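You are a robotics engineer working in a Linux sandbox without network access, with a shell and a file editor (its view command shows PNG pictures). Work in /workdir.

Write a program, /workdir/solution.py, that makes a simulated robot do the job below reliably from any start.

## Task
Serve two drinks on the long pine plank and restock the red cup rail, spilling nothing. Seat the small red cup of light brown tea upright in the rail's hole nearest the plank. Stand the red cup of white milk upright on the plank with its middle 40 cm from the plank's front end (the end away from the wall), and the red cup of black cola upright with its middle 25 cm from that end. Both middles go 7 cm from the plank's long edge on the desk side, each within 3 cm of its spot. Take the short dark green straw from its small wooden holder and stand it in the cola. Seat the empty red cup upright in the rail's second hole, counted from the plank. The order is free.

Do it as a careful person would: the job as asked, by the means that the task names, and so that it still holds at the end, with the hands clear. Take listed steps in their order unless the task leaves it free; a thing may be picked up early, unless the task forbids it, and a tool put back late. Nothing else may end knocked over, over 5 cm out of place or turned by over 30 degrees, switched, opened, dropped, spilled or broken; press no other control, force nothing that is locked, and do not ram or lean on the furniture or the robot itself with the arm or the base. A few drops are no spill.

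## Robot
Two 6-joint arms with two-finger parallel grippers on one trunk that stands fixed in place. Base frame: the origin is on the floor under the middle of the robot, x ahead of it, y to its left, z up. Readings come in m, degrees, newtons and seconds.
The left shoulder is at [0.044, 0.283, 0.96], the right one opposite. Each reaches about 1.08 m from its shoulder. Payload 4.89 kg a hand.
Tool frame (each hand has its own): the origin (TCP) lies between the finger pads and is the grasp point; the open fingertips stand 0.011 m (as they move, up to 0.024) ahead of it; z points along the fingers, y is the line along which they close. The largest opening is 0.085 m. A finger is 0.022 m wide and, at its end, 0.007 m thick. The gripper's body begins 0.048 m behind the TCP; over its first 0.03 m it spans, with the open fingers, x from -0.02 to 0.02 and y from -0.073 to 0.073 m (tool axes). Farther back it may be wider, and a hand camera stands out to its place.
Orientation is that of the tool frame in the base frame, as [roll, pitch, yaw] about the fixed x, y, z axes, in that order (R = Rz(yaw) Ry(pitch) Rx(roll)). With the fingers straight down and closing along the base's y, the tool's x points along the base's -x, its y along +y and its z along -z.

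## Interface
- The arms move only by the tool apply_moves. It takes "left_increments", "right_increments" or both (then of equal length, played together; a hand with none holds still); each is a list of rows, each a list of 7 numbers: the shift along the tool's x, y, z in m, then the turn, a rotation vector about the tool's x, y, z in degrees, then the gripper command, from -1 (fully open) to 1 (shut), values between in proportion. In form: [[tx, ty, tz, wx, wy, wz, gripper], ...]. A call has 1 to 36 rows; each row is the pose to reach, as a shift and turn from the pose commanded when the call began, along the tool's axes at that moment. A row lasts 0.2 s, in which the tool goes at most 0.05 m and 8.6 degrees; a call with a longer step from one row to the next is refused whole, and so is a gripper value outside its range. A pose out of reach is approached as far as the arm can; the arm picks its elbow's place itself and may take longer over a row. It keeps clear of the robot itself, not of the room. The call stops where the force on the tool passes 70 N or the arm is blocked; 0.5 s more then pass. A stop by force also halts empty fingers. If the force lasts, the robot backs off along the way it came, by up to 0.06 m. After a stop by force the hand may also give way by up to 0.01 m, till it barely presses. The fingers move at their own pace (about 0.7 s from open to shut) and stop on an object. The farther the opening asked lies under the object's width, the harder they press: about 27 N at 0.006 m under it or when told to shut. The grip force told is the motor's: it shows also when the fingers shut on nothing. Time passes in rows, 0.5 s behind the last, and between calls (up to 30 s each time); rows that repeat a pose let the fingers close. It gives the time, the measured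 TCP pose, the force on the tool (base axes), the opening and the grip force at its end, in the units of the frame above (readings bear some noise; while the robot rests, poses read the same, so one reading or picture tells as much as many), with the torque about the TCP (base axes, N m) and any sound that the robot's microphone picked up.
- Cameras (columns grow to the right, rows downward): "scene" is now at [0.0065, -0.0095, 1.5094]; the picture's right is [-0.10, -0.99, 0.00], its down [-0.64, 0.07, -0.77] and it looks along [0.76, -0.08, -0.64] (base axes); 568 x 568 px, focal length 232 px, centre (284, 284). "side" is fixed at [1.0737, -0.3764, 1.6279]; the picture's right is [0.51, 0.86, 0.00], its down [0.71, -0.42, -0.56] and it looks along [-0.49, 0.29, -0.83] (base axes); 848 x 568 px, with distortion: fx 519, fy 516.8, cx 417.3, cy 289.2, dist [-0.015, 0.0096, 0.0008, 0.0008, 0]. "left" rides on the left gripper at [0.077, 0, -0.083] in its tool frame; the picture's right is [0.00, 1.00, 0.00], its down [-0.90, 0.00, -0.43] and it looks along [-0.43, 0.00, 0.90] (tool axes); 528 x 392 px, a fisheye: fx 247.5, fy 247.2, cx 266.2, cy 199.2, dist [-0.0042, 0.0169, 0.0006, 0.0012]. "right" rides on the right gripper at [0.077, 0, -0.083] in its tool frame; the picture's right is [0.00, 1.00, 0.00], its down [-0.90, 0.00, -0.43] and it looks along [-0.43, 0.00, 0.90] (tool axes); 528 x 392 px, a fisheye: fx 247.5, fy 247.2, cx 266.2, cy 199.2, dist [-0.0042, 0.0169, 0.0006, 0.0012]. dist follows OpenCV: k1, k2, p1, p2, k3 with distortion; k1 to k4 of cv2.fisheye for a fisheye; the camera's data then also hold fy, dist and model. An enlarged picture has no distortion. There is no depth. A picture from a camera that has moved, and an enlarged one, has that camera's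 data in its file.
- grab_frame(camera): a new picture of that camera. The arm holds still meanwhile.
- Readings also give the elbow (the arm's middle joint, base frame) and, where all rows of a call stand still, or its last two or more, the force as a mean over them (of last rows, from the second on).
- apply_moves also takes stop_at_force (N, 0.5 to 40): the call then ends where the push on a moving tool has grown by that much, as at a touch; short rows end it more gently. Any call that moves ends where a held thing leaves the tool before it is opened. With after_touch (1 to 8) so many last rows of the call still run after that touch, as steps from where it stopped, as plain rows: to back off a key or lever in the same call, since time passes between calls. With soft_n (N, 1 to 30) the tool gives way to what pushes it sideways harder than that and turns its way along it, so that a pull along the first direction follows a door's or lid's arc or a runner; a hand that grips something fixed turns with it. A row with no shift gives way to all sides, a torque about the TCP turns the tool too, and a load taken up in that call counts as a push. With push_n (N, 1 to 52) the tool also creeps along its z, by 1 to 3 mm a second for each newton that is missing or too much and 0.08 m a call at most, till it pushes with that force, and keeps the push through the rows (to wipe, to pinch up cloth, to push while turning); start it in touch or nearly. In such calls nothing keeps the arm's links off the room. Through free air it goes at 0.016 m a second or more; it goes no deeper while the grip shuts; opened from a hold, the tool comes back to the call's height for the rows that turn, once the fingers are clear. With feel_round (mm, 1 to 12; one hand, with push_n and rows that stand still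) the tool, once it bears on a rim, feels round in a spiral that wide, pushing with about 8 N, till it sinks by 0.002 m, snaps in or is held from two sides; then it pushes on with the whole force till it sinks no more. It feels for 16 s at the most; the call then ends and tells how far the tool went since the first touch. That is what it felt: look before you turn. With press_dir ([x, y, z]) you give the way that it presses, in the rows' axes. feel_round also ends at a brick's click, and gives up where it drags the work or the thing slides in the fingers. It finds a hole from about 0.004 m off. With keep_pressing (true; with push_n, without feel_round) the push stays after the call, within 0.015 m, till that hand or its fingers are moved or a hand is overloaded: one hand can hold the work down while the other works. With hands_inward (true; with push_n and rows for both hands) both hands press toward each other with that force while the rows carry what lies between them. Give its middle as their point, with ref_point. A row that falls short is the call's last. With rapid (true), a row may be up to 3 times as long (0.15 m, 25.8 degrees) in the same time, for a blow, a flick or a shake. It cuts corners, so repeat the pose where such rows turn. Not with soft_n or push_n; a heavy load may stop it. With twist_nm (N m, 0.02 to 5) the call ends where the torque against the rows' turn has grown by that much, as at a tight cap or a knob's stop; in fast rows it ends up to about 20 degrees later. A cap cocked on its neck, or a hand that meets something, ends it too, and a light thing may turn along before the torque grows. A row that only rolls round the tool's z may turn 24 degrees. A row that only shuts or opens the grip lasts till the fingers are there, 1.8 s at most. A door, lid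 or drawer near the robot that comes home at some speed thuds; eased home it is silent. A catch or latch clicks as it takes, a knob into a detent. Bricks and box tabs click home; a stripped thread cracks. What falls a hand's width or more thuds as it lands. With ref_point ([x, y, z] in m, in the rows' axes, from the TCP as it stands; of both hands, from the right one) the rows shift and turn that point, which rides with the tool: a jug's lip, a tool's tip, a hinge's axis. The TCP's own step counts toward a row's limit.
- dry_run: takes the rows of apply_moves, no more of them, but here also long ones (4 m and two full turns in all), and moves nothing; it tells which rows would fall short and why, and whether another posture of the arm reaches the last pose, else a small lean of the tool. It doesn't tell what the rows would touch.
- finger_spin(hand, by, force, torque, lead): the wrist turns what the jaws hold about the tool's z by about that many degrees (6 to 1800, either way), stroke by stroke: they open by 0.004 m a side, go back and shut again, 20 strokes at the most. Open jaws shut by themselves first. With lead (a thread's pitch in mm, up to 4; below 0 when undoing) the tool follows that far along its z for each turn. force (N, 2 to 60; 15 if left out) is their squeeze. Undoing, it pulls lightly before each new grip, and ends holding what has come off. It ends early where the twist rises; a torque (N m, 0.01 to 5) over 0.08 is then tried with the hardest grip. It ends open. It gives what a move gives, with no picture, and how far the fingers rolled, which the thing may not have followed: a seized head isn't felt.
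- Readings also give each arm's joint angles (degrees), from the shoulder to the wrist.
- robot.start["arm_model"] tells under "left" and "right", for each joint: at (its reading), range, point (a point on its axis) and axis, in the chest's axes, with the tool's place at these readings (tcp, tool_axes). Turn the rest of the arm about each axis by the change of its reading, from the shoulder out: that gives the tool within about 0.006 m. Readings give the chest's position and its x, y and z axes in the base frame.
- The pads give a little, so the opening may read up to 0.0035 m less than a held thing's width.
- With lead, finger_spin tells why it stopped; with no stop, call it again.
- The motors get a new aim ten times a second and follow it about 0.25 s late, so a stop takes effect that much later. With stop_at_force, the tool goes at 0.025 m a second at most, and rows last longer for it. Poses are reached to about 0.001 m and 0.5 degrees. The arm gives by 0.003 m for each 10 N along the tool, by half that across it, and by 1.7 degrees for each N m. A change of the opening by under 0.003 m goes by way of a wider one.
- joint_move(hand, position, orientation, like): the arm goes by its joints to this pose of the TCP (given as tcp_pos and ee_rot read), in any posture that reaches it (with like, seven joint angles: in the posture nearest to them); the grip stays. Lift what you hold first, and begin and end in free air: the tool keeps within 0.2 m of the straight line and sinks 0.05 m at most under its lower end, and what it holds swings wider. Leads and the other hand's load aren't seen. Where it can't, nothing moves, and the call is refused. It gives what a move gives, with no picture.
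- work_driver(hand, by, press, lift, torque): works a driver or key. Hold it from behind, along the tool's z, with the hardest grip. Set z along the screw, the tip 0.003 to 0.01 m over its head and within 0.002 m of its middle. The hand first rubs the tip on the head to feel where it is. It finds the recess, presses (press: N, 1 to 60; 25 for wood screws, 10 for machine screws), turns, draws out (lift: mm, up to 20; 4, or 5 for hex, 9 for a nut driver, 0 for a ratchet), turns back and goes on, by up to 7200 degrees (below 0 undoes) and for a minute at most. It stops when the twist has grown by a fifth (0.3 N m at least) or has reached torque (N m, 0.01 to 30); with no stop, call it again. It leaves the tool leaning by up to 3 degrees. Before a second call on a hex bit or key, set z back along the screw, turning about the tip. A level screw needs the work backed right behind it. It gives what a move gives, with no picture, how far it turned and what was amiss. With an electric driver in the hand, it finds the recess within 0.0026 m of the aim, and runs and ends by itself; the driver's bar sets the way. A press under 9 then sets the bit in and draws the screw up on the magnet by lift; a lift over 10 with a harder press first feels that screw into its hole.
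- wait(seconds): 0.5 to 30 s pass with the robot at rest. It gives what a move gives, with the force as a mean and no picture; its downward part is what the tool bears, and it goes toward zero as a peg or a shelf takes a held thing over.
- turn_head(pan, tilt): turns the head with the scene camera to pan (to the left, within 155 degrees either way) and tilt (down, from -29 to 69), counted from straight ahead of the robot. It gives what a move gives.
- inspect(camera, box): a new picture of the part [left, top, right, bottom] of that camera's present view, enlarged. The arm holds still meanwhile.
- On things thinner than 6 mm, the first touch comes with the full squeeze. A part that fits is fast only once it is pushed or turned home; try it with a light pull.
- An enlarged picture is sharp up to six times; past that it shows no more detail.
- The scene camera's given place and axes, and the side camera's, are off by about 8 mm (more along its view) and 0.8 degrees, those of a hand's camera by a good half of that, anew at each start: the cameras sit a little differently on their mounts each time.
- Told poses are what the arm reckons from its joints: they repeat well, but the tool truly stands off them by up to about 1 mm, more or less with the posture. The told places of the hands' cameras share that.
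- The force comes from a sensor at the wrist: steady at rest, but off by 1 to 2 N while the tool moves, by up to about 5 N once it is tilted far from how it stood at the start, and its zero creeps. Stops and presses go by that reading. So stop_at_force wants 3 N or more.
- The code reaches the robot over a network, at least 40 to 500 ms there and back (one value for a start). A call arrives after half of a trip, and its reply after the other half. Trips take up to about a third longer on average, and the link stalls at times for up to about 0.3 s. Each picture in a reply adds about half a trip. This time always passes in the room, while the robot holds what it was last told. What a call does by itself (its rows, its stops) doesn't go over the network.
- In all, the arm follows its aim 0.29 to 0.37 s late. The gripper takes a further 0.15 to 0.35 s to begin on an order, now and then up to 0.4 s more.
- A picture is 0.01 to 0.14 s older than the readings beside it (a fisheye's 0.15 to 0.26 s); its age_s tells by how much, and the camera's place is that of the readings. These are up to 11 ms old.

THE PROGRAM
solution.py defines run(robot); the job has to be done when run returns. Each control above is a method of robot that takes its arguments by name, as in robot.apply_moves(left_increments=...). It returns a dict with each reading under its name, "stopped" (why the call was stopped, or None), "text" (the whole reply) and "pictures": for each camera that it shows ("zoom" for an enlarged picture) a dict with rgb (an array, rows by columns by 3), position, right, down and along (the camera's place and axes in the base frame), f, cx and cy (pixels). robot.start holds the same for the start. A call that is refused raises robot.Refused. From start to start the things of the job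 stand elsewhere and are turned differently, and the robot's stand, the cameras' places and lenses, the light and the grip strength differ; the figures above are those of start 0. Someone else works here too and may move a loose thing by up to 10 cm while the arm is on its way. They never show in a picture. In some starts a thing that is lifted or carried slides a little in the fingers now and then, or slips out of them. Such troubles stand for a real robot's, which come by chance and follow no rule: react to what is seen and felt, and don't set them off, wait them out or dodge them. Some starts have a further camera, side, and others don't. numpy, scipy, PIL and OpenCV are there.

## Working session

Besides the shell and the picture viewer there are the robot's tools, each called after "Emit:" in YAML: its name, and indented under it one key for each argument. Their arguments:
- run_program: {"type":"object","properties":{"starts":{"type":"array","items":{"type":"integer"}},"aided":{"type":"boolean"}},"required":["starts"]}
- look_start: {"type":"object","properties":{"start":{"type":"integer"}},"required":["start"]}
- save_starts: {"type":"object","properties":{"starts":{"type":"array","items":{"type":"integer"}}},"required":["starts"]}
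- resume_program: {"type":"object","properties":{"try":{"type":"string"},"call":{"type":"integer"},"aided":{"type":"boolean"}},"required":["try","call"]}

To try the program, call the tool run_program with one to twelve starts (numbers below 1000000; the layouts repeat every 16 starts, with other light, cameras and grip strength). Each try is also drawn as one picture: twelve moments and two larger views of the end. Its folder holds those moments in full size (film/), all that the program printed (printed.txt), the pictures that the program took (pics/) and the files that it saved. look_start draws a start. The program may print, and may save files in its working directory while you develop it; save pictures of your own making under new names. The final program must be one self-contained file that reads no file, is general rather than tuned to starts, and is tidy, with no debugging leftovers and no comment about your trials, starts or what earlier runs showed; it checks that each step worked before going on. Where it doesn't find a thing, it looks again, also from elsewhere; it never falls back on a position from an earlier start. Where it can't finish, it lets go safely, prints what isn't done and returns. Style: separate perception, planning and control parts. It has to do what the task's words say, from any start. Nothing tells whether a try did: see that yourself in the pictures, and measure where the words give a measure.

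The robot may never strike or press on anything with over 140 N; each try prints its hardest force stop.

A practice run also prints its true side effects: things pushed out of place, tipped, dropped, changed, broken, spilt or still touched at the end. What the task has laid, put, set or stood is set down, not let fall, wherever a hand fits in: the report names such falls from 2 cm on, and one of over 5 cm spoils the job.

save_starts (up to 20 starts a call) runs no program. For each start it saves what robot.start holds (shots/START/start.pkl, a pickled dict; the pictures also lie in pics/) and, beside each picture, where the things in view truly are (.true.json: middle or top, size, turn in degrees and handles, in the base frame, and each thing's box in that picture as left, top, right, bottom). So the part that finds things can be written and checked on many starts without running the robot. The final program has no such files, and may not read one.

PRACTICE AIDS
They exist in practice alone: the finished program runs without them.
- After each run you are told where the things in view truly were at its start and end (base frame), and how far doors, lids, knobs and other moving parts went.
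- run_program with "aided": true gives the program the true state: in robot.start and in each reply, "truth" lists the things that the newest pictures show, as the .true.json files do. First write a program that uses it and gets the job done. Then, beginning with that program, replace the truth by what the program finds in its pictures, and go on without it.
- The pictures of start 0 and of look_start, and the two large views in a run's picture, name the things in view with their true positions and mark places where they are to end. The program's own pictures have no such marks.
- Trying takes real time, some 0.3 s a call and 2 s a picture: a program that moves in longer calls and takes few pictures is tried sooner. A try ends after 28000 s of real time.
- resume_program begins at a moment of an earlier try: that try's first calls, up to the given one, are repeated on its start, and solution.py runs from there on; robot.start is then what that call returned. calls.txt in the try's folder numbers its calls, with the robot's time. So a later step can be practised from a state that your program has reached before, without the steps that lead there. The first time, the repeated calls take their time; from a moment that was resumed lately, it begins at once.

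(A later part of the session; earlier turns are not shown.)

```bash
cd /workdir && ls && cat build.sh && cat src/a_head.py && cat src/b_perception.py
```

```text
aided1.py
base.py
build.sh
dump.py
ed.py
exp.py
exp2.py
final.py
lg.py
mont.py
pics
quiet.py
runs
shots
showlog.py
solution.py
src
start0
t1.py
t2.py
t3.py
t4.py
t5.py
t6.py
t7.py
t8.py
v
cat src/a_head.py src/b_perception.py src/c_planning.py src/d_control.py > final.py
if [ "$1" = final ]; then cp final.py solution.py; else cat final.py src/z_dev.py $1 > solution.py; fi
python3 -c "import solution"
"""Serve milk and cola on the plank, stand the straw in the cola and restock the cup rail.

The right arm does the work and its hand camera does the measuring. Lengths are in metres,
angles in degrees, and points in the robot's base frame.
"""
from dataclasses import dataclass, replace
from itertools import product

import cv2
import numpy as np
from scipy import ndimage
from scipy.optimize import least_squares
from scipy.spatial.transform import Rotation

UP = np.array([0.0, 0.0, 1.0])

# The order: how far along the plank each drink goes, and which hole takes the other cups.
FROM_FRONT_END = {"milk": 0.40, "cola": 0.25}
FROM_DESK_EDGE = 0.07
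HOLE_NUMBER = {"tea": 0, "empty": 1}

# Sizes of the things. A cup's place is the middle of the bright crest of its rim.
RIM_RADIUS = 0.0245
CREST_RADIUS = 0.0232
CREST_HEIGHT = 0.046
HOLE_RADIUS = 0.0202
HOLE_DEPTH = 0.013
RAIL_HEIGHT = 0.038
STRAW_LENGTH = 0.070
STRAW_WIDTH = 0.006
USUAL_DESK_HEIGHT = 0.75


def unit(vector):
    return vector / np.maximum(np.linalg.norm(vector, axis=-1, keepdims=True), 1e-12)


def at_height(point, z):
    return np.array([point[0], point[1], z])


def flat_distance(a, b):
    return float(np.hypot(a[0] - b[0], a[1] - b[1]))


def heading_of(vector):
    return float(np.degrees(np.arctan2(vector[1], vector[0])))


def toward(heading):
    """Horizontal unit vectors at the given headings."""
    angle = np.radians(heading)
    return np.stack([np.cos(angle), np.sin(angle), np.zeros_like(angle)], axis=-1)


def fingertip_reach(opening):
    """How far the fingertips stand ahead of the TCP at this opening."""
    return 0.0245 - 0.0135 * (opening / 0.085) ** 2.5


# --------------------------------------------------------------------------------------------
# Perception: from pictures to places
# --------------------------------------------------------------------------------------------

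SPOKES = toward(np.arange(0.0, 360.0, 5.0))


@dataclass
class Gripper:
    """Pose and opening of the gripper at the moment of a picture."""
    position: np.ndarray
    axes: np.ndarray
    opening: float

    def hides(self, eye, points):
        eye = (eye - self.position) @ self.axes
        sight = (points - self.position) @ self.axes - eye
        hidden = np.zeros(points.shape[:-1], bool)
        for face in (0.013, -0.013):
            share = (face - eye[0]) / np.minimum(sight[..., 0], -1e-6)
            across = np.abs(eye[1] + share * sight[..., 1]) - self.opening / 2
            depth = eye[2] + share * sight[..., 2]
            pad = (depth < fingertip_reach(self.opening) + 0.002) & (across < 0.012)
            links = (depth < -0.005) & (across < 0.05)
            hidden |= (share < 1) & (((pad | links) & (across > -0.001)) | (depth < -0.04))
        return hidden


class View:
    """A picture and the geometry that ties its pixels to the base frame."""

    def __init__(self, picture, gripper=None):
        self.rgb = picture["rgb"].astype(np.float32)
        self.focal = np.array([picture["f"], picture.get("fy", picture["f"])])
        self.middle = np.array([picture["cx"], picture["cy"]])
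        self.fisheye = picture["dist"] if picture.get("model") == "fisheye" else None
        axes = np.transpose([picture["right"], picture["down"], picture["along"]])
        self.eye = self.told_eye = np.array(picture["position"], float)
        self.axes = self.told_axes = Rotation.from_matrix(axes).as_matrix()
        self.gripper = gripper

    def remount(self, mount):
        """Correct the told camera pose by a shift and a turn in the camera's own axes."""
        self.eye = self.told_eye + self.told_axes @ mount[:3]
        self.axes = self.told_axes @ cv2.Rodrigues(mount[3:])[0]

    def project(self, points):
        local = (points - self.eye) @ self.axes
        if self.fisheye is None:
            return self.middle + self.focal * local[..., :2] / np.maximum(local[..., 2:], 1e-3)
        side = np.maximum(np.linalg.norm(local[..., :2], axis=-1, keepdims=True), 1e-9)
        angle = np.arctan2(side, local[..., 2:])
        bent = angle * np.polyval([*self.fisheye[::-1], 1.0], angle ** 2)
        return self.middle + self.focal * local[..., :2] * bent / side

    def colours(self, points):
        """Colours seen toward a two-dimensional grid of points."""
        return cv2.remap(self.rgb, self.project(points).astype(np.float32), None, cv2.INTER_LINEAR)

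    def shows(self, points):
        """Whether points lie inside the picture and are not behind the gripper."""
        pixels = self.project(points)
        inside = np.all((pixels > 1) & (pixels < np.array(self.rgb.shape[1::-1]) - 2), axis=-1)
        if self.fisheye is not None:
            inside &= np.linalg.norm((pixels - self.middle) / self.focal, axis=-1) < 1.1
        if self.gripper is not None:
            inside &= ~self.gripper.hides(self.eye, points)
        return inside

    def slide(self, points, z):
        """Where the lines of sight through the points reach height z."""
        sight = points - self.eye
        return self.eye + sight * (z - self.eye[2]) / sight[..., 2:]


class Plan:
    """A view redrawn as seen from straight above, on the horizontal plane through `centre`."""

    def __init__(self, view, centre, reach, step):
        ticks = np.arange(-reach, reach, step)
        x, y = np.meshgrid(centre[0] + ticks, centre[1] + ticks, indexing="ij")
        self.step = step
        self.points = np.stack([x, y, np.full_like(x, centre[2])], axis=-1)
        self.valid = view.shows(self.points)
        self.rgb = cv2.GaussianBlur(view.colours(self.points), (0, 0), 0.7)


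def whiteness(rgb):
    """High on the cups' white rims, low on wood, red paint and dark things."""
    return rgb[..., 2] - 0.5 * rgb[..., 0]


def redness(rgb):
    """Over 0.4 on the rail and the cups' walls, near zero on wood and grey."""
    red, green, blue = np.moveaxis(rgb, -1, 0)
    return (red - green - np.abs(green - blue)) / (red + 25)


def is_dark_green(rgb):
    red, green, blue = np.moveaxis(rgb, -1, 0)
    return (green > 1.5 * blue + 3) & (red < 1.17 * green) & (green < 130)


def regions(mask, least_area):
    """Masks of the connected regions of a mask, the largest first."""
    labels, _ = ndimage.label(mask)
    areas = np.bincount(labels.ravel())[1:]
    return [labels == index + 1 for index in np.argsort(-areas) if areas[index] >= least_area]


def red_regions(plan):
    red = ndimage.binary_opening((redness(plan.rgb) > 0.35) & plan.valid)
    return regions(red, 0.004 / plan.step ** 2)


@dataclass
class Board:
    """A level rectangular top: its middle, the heading of its length, and its size."""
    middle: np.ndarray
    heading: float
    length: float
    width: float

    def point(self, along, leftward=0.0):
        return self.middle + along * toward(self.heading) + leftward * toward(self.heading + 90)


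def find_rail(view, around, reach):
    """The long red rail, heading to the robot's left; `around` lies at about its height."""
    plan = Plan(view, around, reach, reach / 200)
    for region in red_regions(plan):
        corners = cv2.boxPoints(cv2.minAreaRect(plan.points[region][:, :2].astype(np.float32)))
        short, long = sorted(np.diff(corners[:3], axis=0), key=np.linalg.norm)
        rail = Board(at_height(corners.mean(axis=0), around[2]), heading_of(long) % 180,
                     float(np.linalg.norm(long)), float(np.linalg.norm(short)))
        if 0.27 < rail.length < 0.55 and 0.06 < rail.width < 0.2:
            return rail
    return None


class Ring:
    """A level circle found in one view; its distance follows from its apparent size."""

    def __init__(self, view, centre, support):
        self.view = view
        self.local = (centre - view.eye) @ view.axes
        self.support = support

    @property
    def centre(self):
        return self.view.eye + self.view.axes @ self.local


def rim_crest(rgb):
    return -40 * ndimage.gaussian_filter1d(whiteness(rgb), 9, axis=1, order=2, mode="nearest")


def paint_edge(rgb):
    return 225 * ndimage.gaussian_filter1d(redness(rgb), 9, axis=1, order=1, mode="nearest")


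def trace_ring(view, guess, radius, response):
    """Fit a level circle of known radius to the peaks of `response` along its spokes."""
    design = np.column_stack([SPOKES[:, :2], np.ones(len(SPOKES))])
    offsets = np.arange(-0.007, 0.007, 0.0001)
    centre = guess
    for window in (0.0035, 0.002, 0.0015, 0.0015):
        strength = response(view.colours(centre + SPOKES[:, None] * (radius + offsets)[:, None]))
        peaks = strength == ndimage.maximum_filter1d(strength, 5, axis=1)
        strength = np.where(peaks & (np.abs(offsets) <= window), strength, 0)
        found = offsets[strength.argmax(axis=1)]
        usable = view.shows(centre + SPOKES * radius) & (strength.max(axis=1) > 1)
        if usable.mean() < 0.35:
            return None
        misfit = found - np.median(found[usable])
        for scale in (0.003, 0.0015, 0.0008, 0.0005, 0.0005):
            weight = usable / (1 + (misfit / scale) ** 2)
            fit = np.linalg.lstsq(design * weight[:, None], found * weight, rcond=None)[0]
            misfit = found - design @ fit
        centre = view.eye + (centre + at_height(fit, 0) - view.eye) * radius / (radius + fit[2])
    return Ring(view, centre, float(np.mean(usable & (np.abs(misfit) < 0.0007))))


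def find_rims(view, around, reach, spread):
    """Rims of upright cups within `reach` of a point and within `spread` of its height."""
    plan = Plan(view, around, reach + 0.04, 0.00125)
    patch = cv2.getStructuringElement(cv2.MORPH_ELLIPSE, (7, 7))
    crest = cv2.morphologyEx(whiteness(plan.rgb), cv2.MORPH_TOPHAT, patch)
    crest = crest / (cv2.dilate(crest, patch) + 8) * plan.valid
    drop = view.eye[2] - around[2]
    smallest, largest = CREST_RADIUS / plan.step * drop / np.maximum(
        [drop + spread, drop - spread], 0.05)
    radii = np.arange(smallest - 0.5, largest + 1)
    ticks = np.arange(-int(largest) - 6, int(largest) + 7)
    distance = np.hypot(*np.meshgrid(ticks, ticks))
    scores = []
    for radius in radii:
        on, off = np.exp(-(distance - radius) ** 2), np.exp(-(distance - radius - 3) ** 2)
        scores.append(cv2.filter2D(crest, -1, on / on.sum() - off / off.sum()))
    best, size = np.max(scores, axis=0), radii[np.argmax(scores, axis=0)] * plan.step
    rims = []
    for spot in zip(*np.nonzero((best > 0.2) & (best == cv2.dilate(best, np.ones((31, 31)))))):
        guess = view.eye + (plan.points[spot] - view.eye) * CREST_RADIUS / size[spot]
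        rim = trace_ring(view, guess, CREST_RADIUS, rim_crest)
        if rim and rim.support > 0.6 and flat_distance(rim.centre, around) < reach:
            rims.append(rim)
    return sorted(rims, key=lambda rim: flat_distance(rim.centre, around))


def find_held_rim(view):
    """Place of the cup between the fingers, which may have slid down in them."""
    sideways = np.linspace(-0.0015, 0.0015, 5)
    shifts = np.array(list(product(sideways, sideways, np.arange(-0.024, 0.012, 0.0005))))
    places = view.gripper.position + shifts

    def brightness(radius):
        colours = view.colours(places[:, None] + SPOKES * radius)
        return np.log(np.maximum(whiteness(colours), 0) + 15)

    inner, crest, outer = (brightness(CREST_RADIUS + offset) for offset in (-0.0022, 0, 0.0022))
    ridge = np.clip(crest - inner, -0.3, 0.3) + np.clip(crest - outer, -0.6, 0.6)
    scores = np.mean(ridge * view.shows(places[:, None] + SPOKES * CREST_RADIUS), axis=1)
    best = np.argmax(scores - 10000 * np.sum(shifts[:, :2] ** 2, axis=1))
    return places[best] if scores[best] > 0.24 else None


def find_holes(view, around, reach):
    """Free holes of the rail; `around` lies at about the height of the rail's top."""
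    plan = Plan(view, around, max(reach, 0.06) + 0.04, 0.00125)
    holes = []
    for paint in red_regions(plan):
        gaps = ndimage.binary_fill_holes(ndimage.binary_closing(paint, iterations=2)) & ~paint
        for gap in regions(ndimage.binary_opening(gaps, iterations=3), 300):
            radius = plan.step * np.sqrt(gap.sum() / np.pi)
            red, _, blue = np.mean(plan.rgb[gap], axis=0)
            if 0.7 < radius / HOLE_RADIUS < 1.4 and blue < 0.7 * red:
                guess = view.eye + (plan.points[gap].mean(axis=0) - view.eye) * HOLE_RADIUS / radius
                hole = trace_ring(view, guess, HOLE_RADIUS, paint_edge)
                if hole and hole.support > 0.6 and flat_distance(hole.centre, around) < reach:
                    holes.append(hole)
    return holes


def contents_of(rim):
    """What a cup holds, from a view nearly straight into it."""
    white = np.median(rim.view.colours((rim.centre + SPOKES * CREST_RADIUS)[None])[0], axis=0)
    surface = rim.centre - 0.024 * UP + SPOKES * np.linspace(0.005, 0.014, 8)[:, None, None]
    _, green, blue = (rim.view.colours(surface).reshape(-1, 3) / white).T
    if np.percentile(green, 25) < 0.09:
        return "cola"
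    if np.percentile(green, 25) > 0.5:
        return "milk"
    return "tea" if np.median(blue / np.maximum(green, 0.01)) < 0.84 else "empty"


def cross_sights(eyes, points, trust=0.0):
    """The place nearest to the lines of sight; `trust` weighs the points' own distances."""
    sights = unit(np.subtract(points, eyes))
    weights = np.eye(3) - (1 - trust) * sights[:, :, None] * sights[:, None, :]
    aims = np.einsum("nij,nj->i", weights, points)
    return np.linalg.lstsq(weights.sum(axis=0), aims, rcond=None)[0]


def locate(rings):
    """The common centre of one circle seen in one or more views."""
    return cross_sights([ring.view.eye for ring in rings], [ring.centre for ring in rings], 0.01)


def group_rings(rings):
    """Sort rings into groups that show the same circle from different views."""
    groups = []
    for ring in sorted(rings, key=lambda ring: -ring.support):
        for group in groups:
            if np.linalg.norm(ring.centre - np.mean([r.centre for r in group], axis=0)) < 0.035:
                if all(other.view is not ring.view for other in group):
                    group.append(ring)
                break
        else:
            groups.append([ring])
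    return groups


def calibrate_mount(views, groups):
    """The hand camera's mounting error that makes all views agree, and the misfit in pixels."""
    def misfits(unknowns):
        for view in views:
            view.remount(unknowns[:6])
        seen = [250 * (unit((centre - ring.view.eye) @ ring.view.axes) - unit(ring.local))
                for centre, group in zip(unknowns[6:].reshape(-1, 3), groups) for ring in group]
        return np.concatenate([80 * unknowns[:3], 40 * unknowns[3:6], *seen])

    first = np.concatenate([np.zeros(6), *map(locate, groups)])
    rough = least_squares(misfits, first, loss="soft_l1", f_scale=1.0, x_scale=0.001)
    fine = least_squares(misfits, rough.x, loss="cauchy", f_scale=0.7, x_scale=0.001)
    errors = np.linalg.norm(misfits(fine.x)[6:].reshape(-1, 3), axis=1)
    return fine.x[:6], float(np.median(errors))


def wood_edge(view, starts, way, wood):
    """Where scans from the start points first come onto wood as bright as `wood`."""
    points = starts[:, None] + np.arange(0, 0.09, 0.0005)[:, None] * way
    bright = ndimage.minimum_filter1d(view.colours(points)[..., 1], 21, axis=1, origin=-10)
    first = (bright > 0.65 * wood).argmax(axis=1)
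    rows = np.arange(len(starts))
    clear = view.shows(points[rows, first]) & view.shows(points[rows, first - 6])
    return points[rows, first][clear & (first > 6)]


def find_plank(views, guess):
    """Fit the plank's front end, long edges and height; it heads away from its front end."""
    ahead, left = toward(guess.heading), toward(guess.heading + 90)
    front = guess.point(-guess.length / 2)
    outside = guess.width / 2 + 0.045
    scans = [(front - 0.05 * ahead + np.linspace(-0.04, 0.04, 12)[:, None] * left, ahead),
             (front - outside * left + np.linspace(0.03, 0.4, 38)[:, None] * ahead, left),
             (front + outside * left + np.linspace(0.02, 0.11, 14)[:, None] * ahead, -left)]
    edges = []
    for view in views:
        patch = Plan(view, front + 0.05 * ahead, 0.025, 0.005)
        for edge, (starts, way) in enumerate(scans):
            if patch.valid.all() and (view.eye - starts[0]) @ way > 0.06:
                wood = np.median(patch.rgb[..., 1])
                edges.append((view, edge, wood_edge(view, starts, way, wood)))
    which = np.array([edge for _, edge, points in edges for _ in points], int)
    if len(set(which)) < 3:
        return None

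    def misfits(unknowns):
        *offsets, turn, z = unknowns
        normals = toward(guess.heading + np.degrees(turn) + np.array([0, 90, 90]))
        return np.concatenate([(view.slide(points, z) - front) @ normals[edge] - offsets[edge]
                               for view, edge, points in edges])

    fit = [0, -guess.width / 2, guess.width / 2, 0, front[2]]
    for loss in ("soft_l1", "cauchy"):
        fit = least_squares(misfits, fit, loss=loss, f_scale=0.001, x_scale=0.001).x
    end, right_edge, left_edge, turn, z = fit
    agreeing = np.bincount(which[np.abs(misfits(fit)) < 0.002], minlength=3)
    if agreeing.min() < 8 or not 0.1 < left_edge - right_edge < 0.2:
        return None
    plank = Board(at_height(front, z), guess.heading + np.degrees(turn), guess.length,
                  left_edge - right_edge)
    return replace(plank, middle=plank.point(end + plank.length / 2, (left_edge + right_edge) / 2))


@dataclass
class Bar:
    """A dark green streak in one view: two points on the lines of sight through its ends."""
    view: View
    ends: np.ndarray


def find_bar(view, around, reach):
    """The largest dark green streak of the straw's width near a point."""
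    plan = Plan(view, around, reach, 0.0005)
    green = is_dark_green(cv2.GaussianBlur(plan.rgb, (0, 0), 1.0)) & plan.valid
    green = ndimage.binary_opening(ndimage.binary_closing(green, iterations=2), iterations=2)
    for region in regions(green, 120):
        points = plan.points[region]
        middle = points.mean(axis=0)
        way = np.linalg.eigh(np.cov(points.T))[1][:, -1]
        along = (points - middle) @ way
        length = np.ptp(along)
        width = len(points) * plan.step ** 2 / length
        if 0.45 < width / STRAW_WIDTH < 1.6 and 1.8 * width < length < 1.7 * STRAW_LENGTH:
            spans = np.array([along.min() + width / 2, along.max() - width / 2])
            return Bar(view, middle + spans[:, None] * way)
    return None


@dataclass
class Straw:
    tip: np.ndarray
    foot: np.ndarray

    @property
    def way(self):
        return unit(self.tip - self.foot)

    @property
    def tilt(self):
        return float(np.degrees(np.arccos(np.clip(self.way[2], -1, 1))))


def locate_straw(bars):
    """The straw that two or more views agree on; its lower part may be hidden."""
    eyes = np.array([bar.view.eye for bar in bars])
    fits = []
    for orders in product((1, -1), repeat=len(bars) - 1):
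        seen = np.array([bar.ends[::order] for bar, order in zip(bars, (1, *orders))])
        ends = [cross_sights(eyes, seen[:, end]) for end in (0, 1)]
        misses = [np.cross(ends[end] - eyes, unit(seen[:, end] - eyes)) for end in (0, 1)]
        fits.append((np.linalg.norm(misses, axis=-1).mean(), ends))
    miss, ends = min(fits, key=lambda fit: fit[0])
    lower, tip = sorted(ends, key=lambda end: end[2])
    if miss > 0.003 or not 0.3 < np.linalg.norm(tip - lower) / STRAW_LENGTH < 1.2:
        return None
    return Straw(tip, tip + STRAW_LENGTH * unit(lower - tip))


def straw_shows_in(view, cup):
    """Whether the straw is seen crossing the cup's mouth."""
    bar = find_bar(view, cup, 0.06)
    if bar is None:
        return False
    nearest_end = min(flat_distance(end, cup) for end in bar.ends)
    nearest = min(flat_distance(point, cup) for point in np.linspace(*bar.ends, 30))
    return nearest_end < RIM_RADIUS and nearest < 0.8 * RIM_RADIUS


def find_held_foot(view, straw):
    """Place of the foot of a held straw that may have slid along its length."""
    sideways = np.linspace(-0.005, 0.005, 21)[:, None] * view.gripper.axes[:, 1]
    line = straw.foot - np.arange(-0.025, 0.035, 0.0005)[:, None] * straw.way
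    green = is_dark_green(cv2.GaussianBlur(view.colours(line[:, None] + sideways), (0, 0), 1.0))
    for region in regions(ndimage.binary_opening(green, iterations=2), 100):
        last = np.flatnonzero(region.any(axis=1))[-1]
        return line[last] + 0.002 * straw.way + sideways[region[last - 6]].mean(axis=0)
    return None
```

```bash
cd /workdir && cat src/c_planning.py && cat src/z_dev.py
```

```text
# --------------------------------------------------------------------------------------------
# Planning: from places to poses
# --------------------------------------------------------------------------------------------

FINGERS_DOWN = Rotation.from_euler("y", 180, degrees=True)
CAMERA_PLACE = np.array([0.077, 0.0, -0.083])
GAZE_LEAN = 12.0    # the gaze passes between the fingers, this far off the tool's axis
GAZE = Rotation.from_euler("y", -GAZE_LEAN, degrees=True).apply(UP)
ARM_ROOT = np.array([0.06, -0.42, 0.96])

# Views of the rail: the aim's place along and behind the rail, then distance, yaw and lean.
SURVEY = [(-0.06, 0.08, 0.36, 0, -8), (-0.02, 0.0, 0.26, 0, 15), (0.0, 0.0, 0.28, -70, -5),
          (0.0, 0.03, 0.26, 0, -32), (0.0, 0.0, 0.28, 85, -5),
          (-0.26, 0.02, 0.24, 0, -12), (-0.26, 0.12, 0.30, 0, -25)]


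@dataclass(frozen=True)
class Pose:
    """The TCP's place, with the fingers down, turned by yaw and leaning away from the camera."""
    position: np.ndarray
    yaw: float = 0.0
    lean: float = 0.0
    roll: float = 0.0

    @classmethod
    def from_reading(cls, position, angles):
        turn = Rotation.from_euler("xyz", angles, degrees=True) * FINGERS_DOWN.inv()
        yaw, pitch, roll = turn.as_euler("ZYX", degrees=True)
        return cls(np.array(position, float), yaw, -pitch, roll)

    @classmethod
    def bringing(cls, tool_point, target, yaw, lean):
        """The pose that brings a point of the tool frame to the target."""
        return cls(target - cls(target, yaw, lean).rotation.apply(tool_point), yaw, lean)

    @property
    def angles(self):
        return np.array([self.yaw, self.lean, self.roll])

    @property
    def rotation(self):
        return Rotation.from_euler("ZYX", self.angles * [1, -1, 1], degrees=True) * FINGERS_DOWN

    def to_tool(self, points):
        return self.rotation.inv().apply(points - self.position)

    def to_base(self, points):
        return self.position + self.rotation.apply(points)

    def shifted(self, shift):
        return replace(self, position=self.position + shift)

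    def at_least(self, z):
        return self.shifted(max(z - self.position[2], 0) * UP)

    def blend(self, other, share):
        return Pose(self.position + share * (other.position - self.position),
                    *(self.angles + share * (other.angles - self.angles)))


REST = {"left": Pose(np.array([0.42, 0.52, 1.15])), "right": Pose(np.array([0.42, -0.52, 1.15]))}


def wrist_yaw(heading):
    """The yaw for this heading within the turn that the wrist can make."""
    return (heading + 150) % 360 - 150


def viewpoint(target, distance, yaw, lean):
    return Pose.bringing(CAMERA_PLACE + distance * GAZE, target, yaw, lean)


def viewpoints(target, distance, yaw, lean):
    """The wanted viewpoint, then others that stand higher or ask for less reach."""
    outward = heading_of(target - ARM_ROOT)
    concessions = (0, 0), (0.5, 5), (1, 12), (1, 22), (1, 35)
    for extra_distance, (share, extra_lean) in product((0, 0.06), concessions):
        yield viewpoint(target, distance + extra_distance, yaw + share * (outward - yaw),
                        min(lean + extra_lean, 35))


def overhead_viewpoints(target, yaw):
    return viewpoints(target, 0.22, yaw, -GAZE_LEAN)


def survey_viewpoints(rail, attempt):
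    for along, behind, distance, yaw, lean in SURVEY:
        yield viewpoints(rail.point(along, -behind), distance + 0.03 * attempt,
                         rail.heading - 90 + yaw + 15 * attempt, lean)


def guess_plank(rail):
    """A first guess at the plank, which runs to the wall from the rail's right end."""
    return Board(rail.point(-rail.length / 2 - 0.07, -0.23) + 0.02 * UP, rail.heading - 90,
                 0.6, 0.14)


def holes_in_order(rail, free_holes, cups):
    """Tops of the rail's holes, counted from the plank, up to the first gap in the row."""
    seats = [cup + (HOLE_DEPTH - CREST_HEIGHT) * UP for cup in cups]
    seats = [seat for seat in seats if abs(seat[2] - rail.middle[2]) < 0.006
             and abs((seat - rail.middle) @ toward(rail.heading + 90)) < rail.width / 2]
    last, widest_gap, holes = rail.point(-rail.length / 2), 0.09, []
    for hole in sorted(free_holes + seats, key=lambda hole: hole @ toward(rail.heading)):
        if flat_distance(hole, last) > widest_gap:
            break
        holes.append(at_height(hole, rail.middle[2]))
        last, widest_gap = hole, 0.13
    return holes


def hand_outline(opening):
    """Points on the fingers, the gripper's body, the wrist and the camera, in the tool frame."""
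    half = opening / 2
    profile = [(half, fingertip_reach(opening)), (half + 0.007, fingertip_reach(opening)),
               (half + 0.010, -0.005), (half + 0.025, -0.025), (half + 0.032, -0.048),
               (half, -0.048), (0.0, -0.048), (0.073, -0.075)]
    fingers = [(x, side * y, z) for y, z in profile for side in (-1, 1) for x in (-0.011, 0.011)]
    camera = CAMERA_PLACE + list(product((-0.02, 0.02), (-0.02, 0.02), (-0.04, 0.01)))
    return np.vstack([fingers, camera, 0.045 * SPOKES[::9] - 0.09 * UP])


@dataclass
class Bench:
    """What is known of the things on the desk."""
    rail: Board
    plank: Board
    holes: list
    cups: dict
    straw: Straw = None
    holder: np.ndarray = None

    @property
    def desk_height(self):
        return self.rail.middle[2] - RAIL_HEIGHT

    @property
    def travel_height(self):
        """A TCP height at which the empty hand passes over everything."""
        return self.plank.middle[2] + STRAW_LENGTH + 0.05

    def spot(self, name):
        """Where the bottom of this cup belongs."""
        if name in HOLE_NUMBER:
            return self.holes[HOLE_NUMBER[name]] - HOLE_DEPTH * UP
        return self.plank.point(FROM_FRONT_END[name] - self.plank.length / 2,
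                                self.plank.width / 2 - FROM_DESK_EDGE)

    def is_served(self, name):
        if name not in self.cups:
            return False
        bottom, spot = self.cups[name] - CREST_HEIGHT * UP, self.spot(name)
        return flat_distance(bottom, spot) < 0.015 and abs(bottom[2] - spot[2]) < 0.009

    def is_spot_free(self, name):
        return all(flat_distance(cup, self.spot(name)) > 2 * RIM_RADIUS + 0.01
                   for other, cup in self.cups.items() if other != name)

    def obstacles(self, points, ignored):
        """Each obstacle's level distances from the points, with the height of its top."""
        yield np.full(len(points), -1.0), self.desk_height
        for board in (self.rail, self.plank):
            local = (points - board.middle) @ toward(board.heading + np.array([0, 90])).T
            beyond = np.abs(local) - [board.length / 2, board.width / 2]
            yield beyond.max(axis=1), board.middle[2]
        posts = [(cup, RIM_RADIUS) for name, cup in self.cups.items() if name != ignored]
        if self.holder is not None:
            posts.append((self.holder, 0.038))
        if self.straw is not None and ignored != "straw":
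            posts.append((self.straw.tip, STRAW_WIDTH))
        for top, radius in posts:
            yield np.linalg.norm((points - top)[:, :2], axis=1) - radius, top[2]

    def clearance(self, pose, opening, ignored=None):
        points = pose.to_base(hand_outline(opening))
        return min(np.maximum(beside, points[:, 2] - top).min()
                   for beside, top in self.obstacles(points, ignored))

    def highest_between(self, start, end, ignored):
        """Height of the highest thing that a load passes over on its way."""
        return max(top for beside, top in self.obstacles(np.linspace(start, end, 60), ignored)
                   if beside.min() < 0.05)

    def roomiest(self, poses, opening, ignored):
        """The poses where the hand fits: those with ample room first, in their given order."""
        rooms = [min(self.clearance(pose, opening, ignored), 0.008) for pose in poses]
        return [poses[index] for index in np.argsort(np.negative(rooms), kind="stable")
                if rooms[index] > 0.001]

    def search_spots(self, near):
        """Places to look at that cover the work area, the nearest first."""
        spots = [self.rail.point(along, -behind)
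                 for along in (-0.26, -0.04, 0.18, 0.34) for behind in (0.08, 0.28)]
        return sorted(spots, key=lambda spot: flat_distance(spot, near))


def cup_poses(bench, name, place, opening, leans):
    """Ways to hold a cup's rim at a place; fingers that close across the rail come first."""
    turns = sorted(range(-165, 61, 15), key=abs)
    poses = [Pose(place, bench.rail.heading + turn, lean) for lean in leans for turn in turns]
    return bench.roomiest(poses, opening, name)


def straw_grips(bench, opening):
    """Ways to pinch the straw's upper end so that it can be turned upright afterwards."""
    straw = bench.straw
    outward = heading_of(straw.tip - ARM_ROOT)
    poses = [Pose.bringing(0.014 * UP, straw.tip - 0.010 * straw.way, outward + turn, lean)
             for lean in (20, 32) for turn in (0, -30, 30, -60, 60)]
    return bench.roomiest(poses, opening, "straw")


def straw_releases(bench, grip, foot_in_tool, opening):
    """Poses that stand the held straw's foot on the bottom of the cola's cup."""
    floor = bench.cups["cola"] + (0.005 - CREST_HEIGHT) * UP
    yaws = sorted(range(-135, 181, 15), key=lambda yaw: abs(yaw - grip.yaw))
    poses = [Pose.bringing(foot_in_tool, floor, yaw, grip.lean) for yaw in yaws]
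    return bench.roomiest(poses, opening, "cola")




_run=run
def run(robot):
    import pickle,traceback,io,contextlib,inspect as ins
    log=[]; out=io.StringIO(); st={}
    def mm(v): return '('+' '.join(f'{x*1000:.1f}' for x in v)+')'
    def where(): return '>'.join([f.function for f in ins.stack(0)[2:] if f.function not in('run','work','attempt','play','w','<genexpr>','views_from','look_from','look','travel') and 'solution' in f.filename][::-1][-4:])
    class P:
        start=robot.start; Refused=robot.Refused
        def __getattr__(s,n):
            def w(**k):
                o=getattr(robot,n)(**k); st['n']=st.get('n',0)+1
                if n=='apply_moves':
                    ex=[(a,o[a]) for a in o if not a.startswith(('left','right','chest','head','stopped')) and a not in('t','text','stopped','truth','pictures')]
                    print(f"#{st['n']} {o['t']:.0f}s {where()} {mm(o['right_tcp_pos'])} w{o['right_gripper_width']*1000:.1f} f{o['right_finger_force']} F{o['right_contact_force']}",('STOP '+o['stopped'][:70]) if o['stopped'] else '',('EXTRA '+str(ex)) if ex else '')
                elif n=='dry_run':
                    if 'every row' not in o['text']: print('  dry',where(),o['text'][:100].replace('\n',' '))
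                elif 'pictures' in o: st['o']=o
                return o
            return w
    ol=Arm.look
    def look(s,enlarged=False):
        v=ol(s,enlarged); p=dict(list(st['o']['pictures'].values())[0]); p['rgb']=cv2.imencode('.png',p['rgb'])[1]; p['position']=v.told_eye
        print(f'  pic{len(log)}',where())
        log.append(dict(tag=where(),pic=p,tcp=v.gripper.position,rot=v.gripper.axes,width=v.gripper.opening,mount=s.mount,truth=st['o'].get('truth'))); return v
    Arm.look=look
    G=globals()
    def spy(n,f):
        o=G[n]
        def w(*a,**k):
            r=o(*a,**k); print('   ',n,f(r,*a) if r is not None else 'NONE'); return r
        G[n]=w
    spy('find_held_rim',lambda r,v:mm(r-v.gripper.position)); spy('contents_of',lambda r,m:r+mm(m.centre))
    spy('calibrate_mount',lambda r,v,g:f'{mm(r[0])} {r[1]:.2f} {[len(x) for x in g]}'); spy('find_plank',lambda r,*a:f'{mm(r.middle)} {r.heading:.2f} {r.width:.4f}')
    spy('locate_straw',lambda r,b:f'{len(b)} {mm(r.tip)} {mm(r.foot)} tilt {r.tilt:.1f}'); spy('find_held_foot',lambda r,v,s:mm(r-s.foot)); spy('straw_shows_in',lambda r,*a:r); spy('find_bar',lambda r,*a:mm(r.ends.ravel()))
    with contextlib.redirect_stdout(out):
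        try: _run(P())
        except Exception: print('CRASH',traceback.format_exc())
    open('trace.txt','w').write(out.getvalue()); pickle.dump(log,open('log.pkl','wb'))
    print('\n'.join(l[:150] for l in out.getvalue().splitlines() if not l.startswith(('#',' ')) or 'EXTRA' in l or 'left the tool' in l))
```

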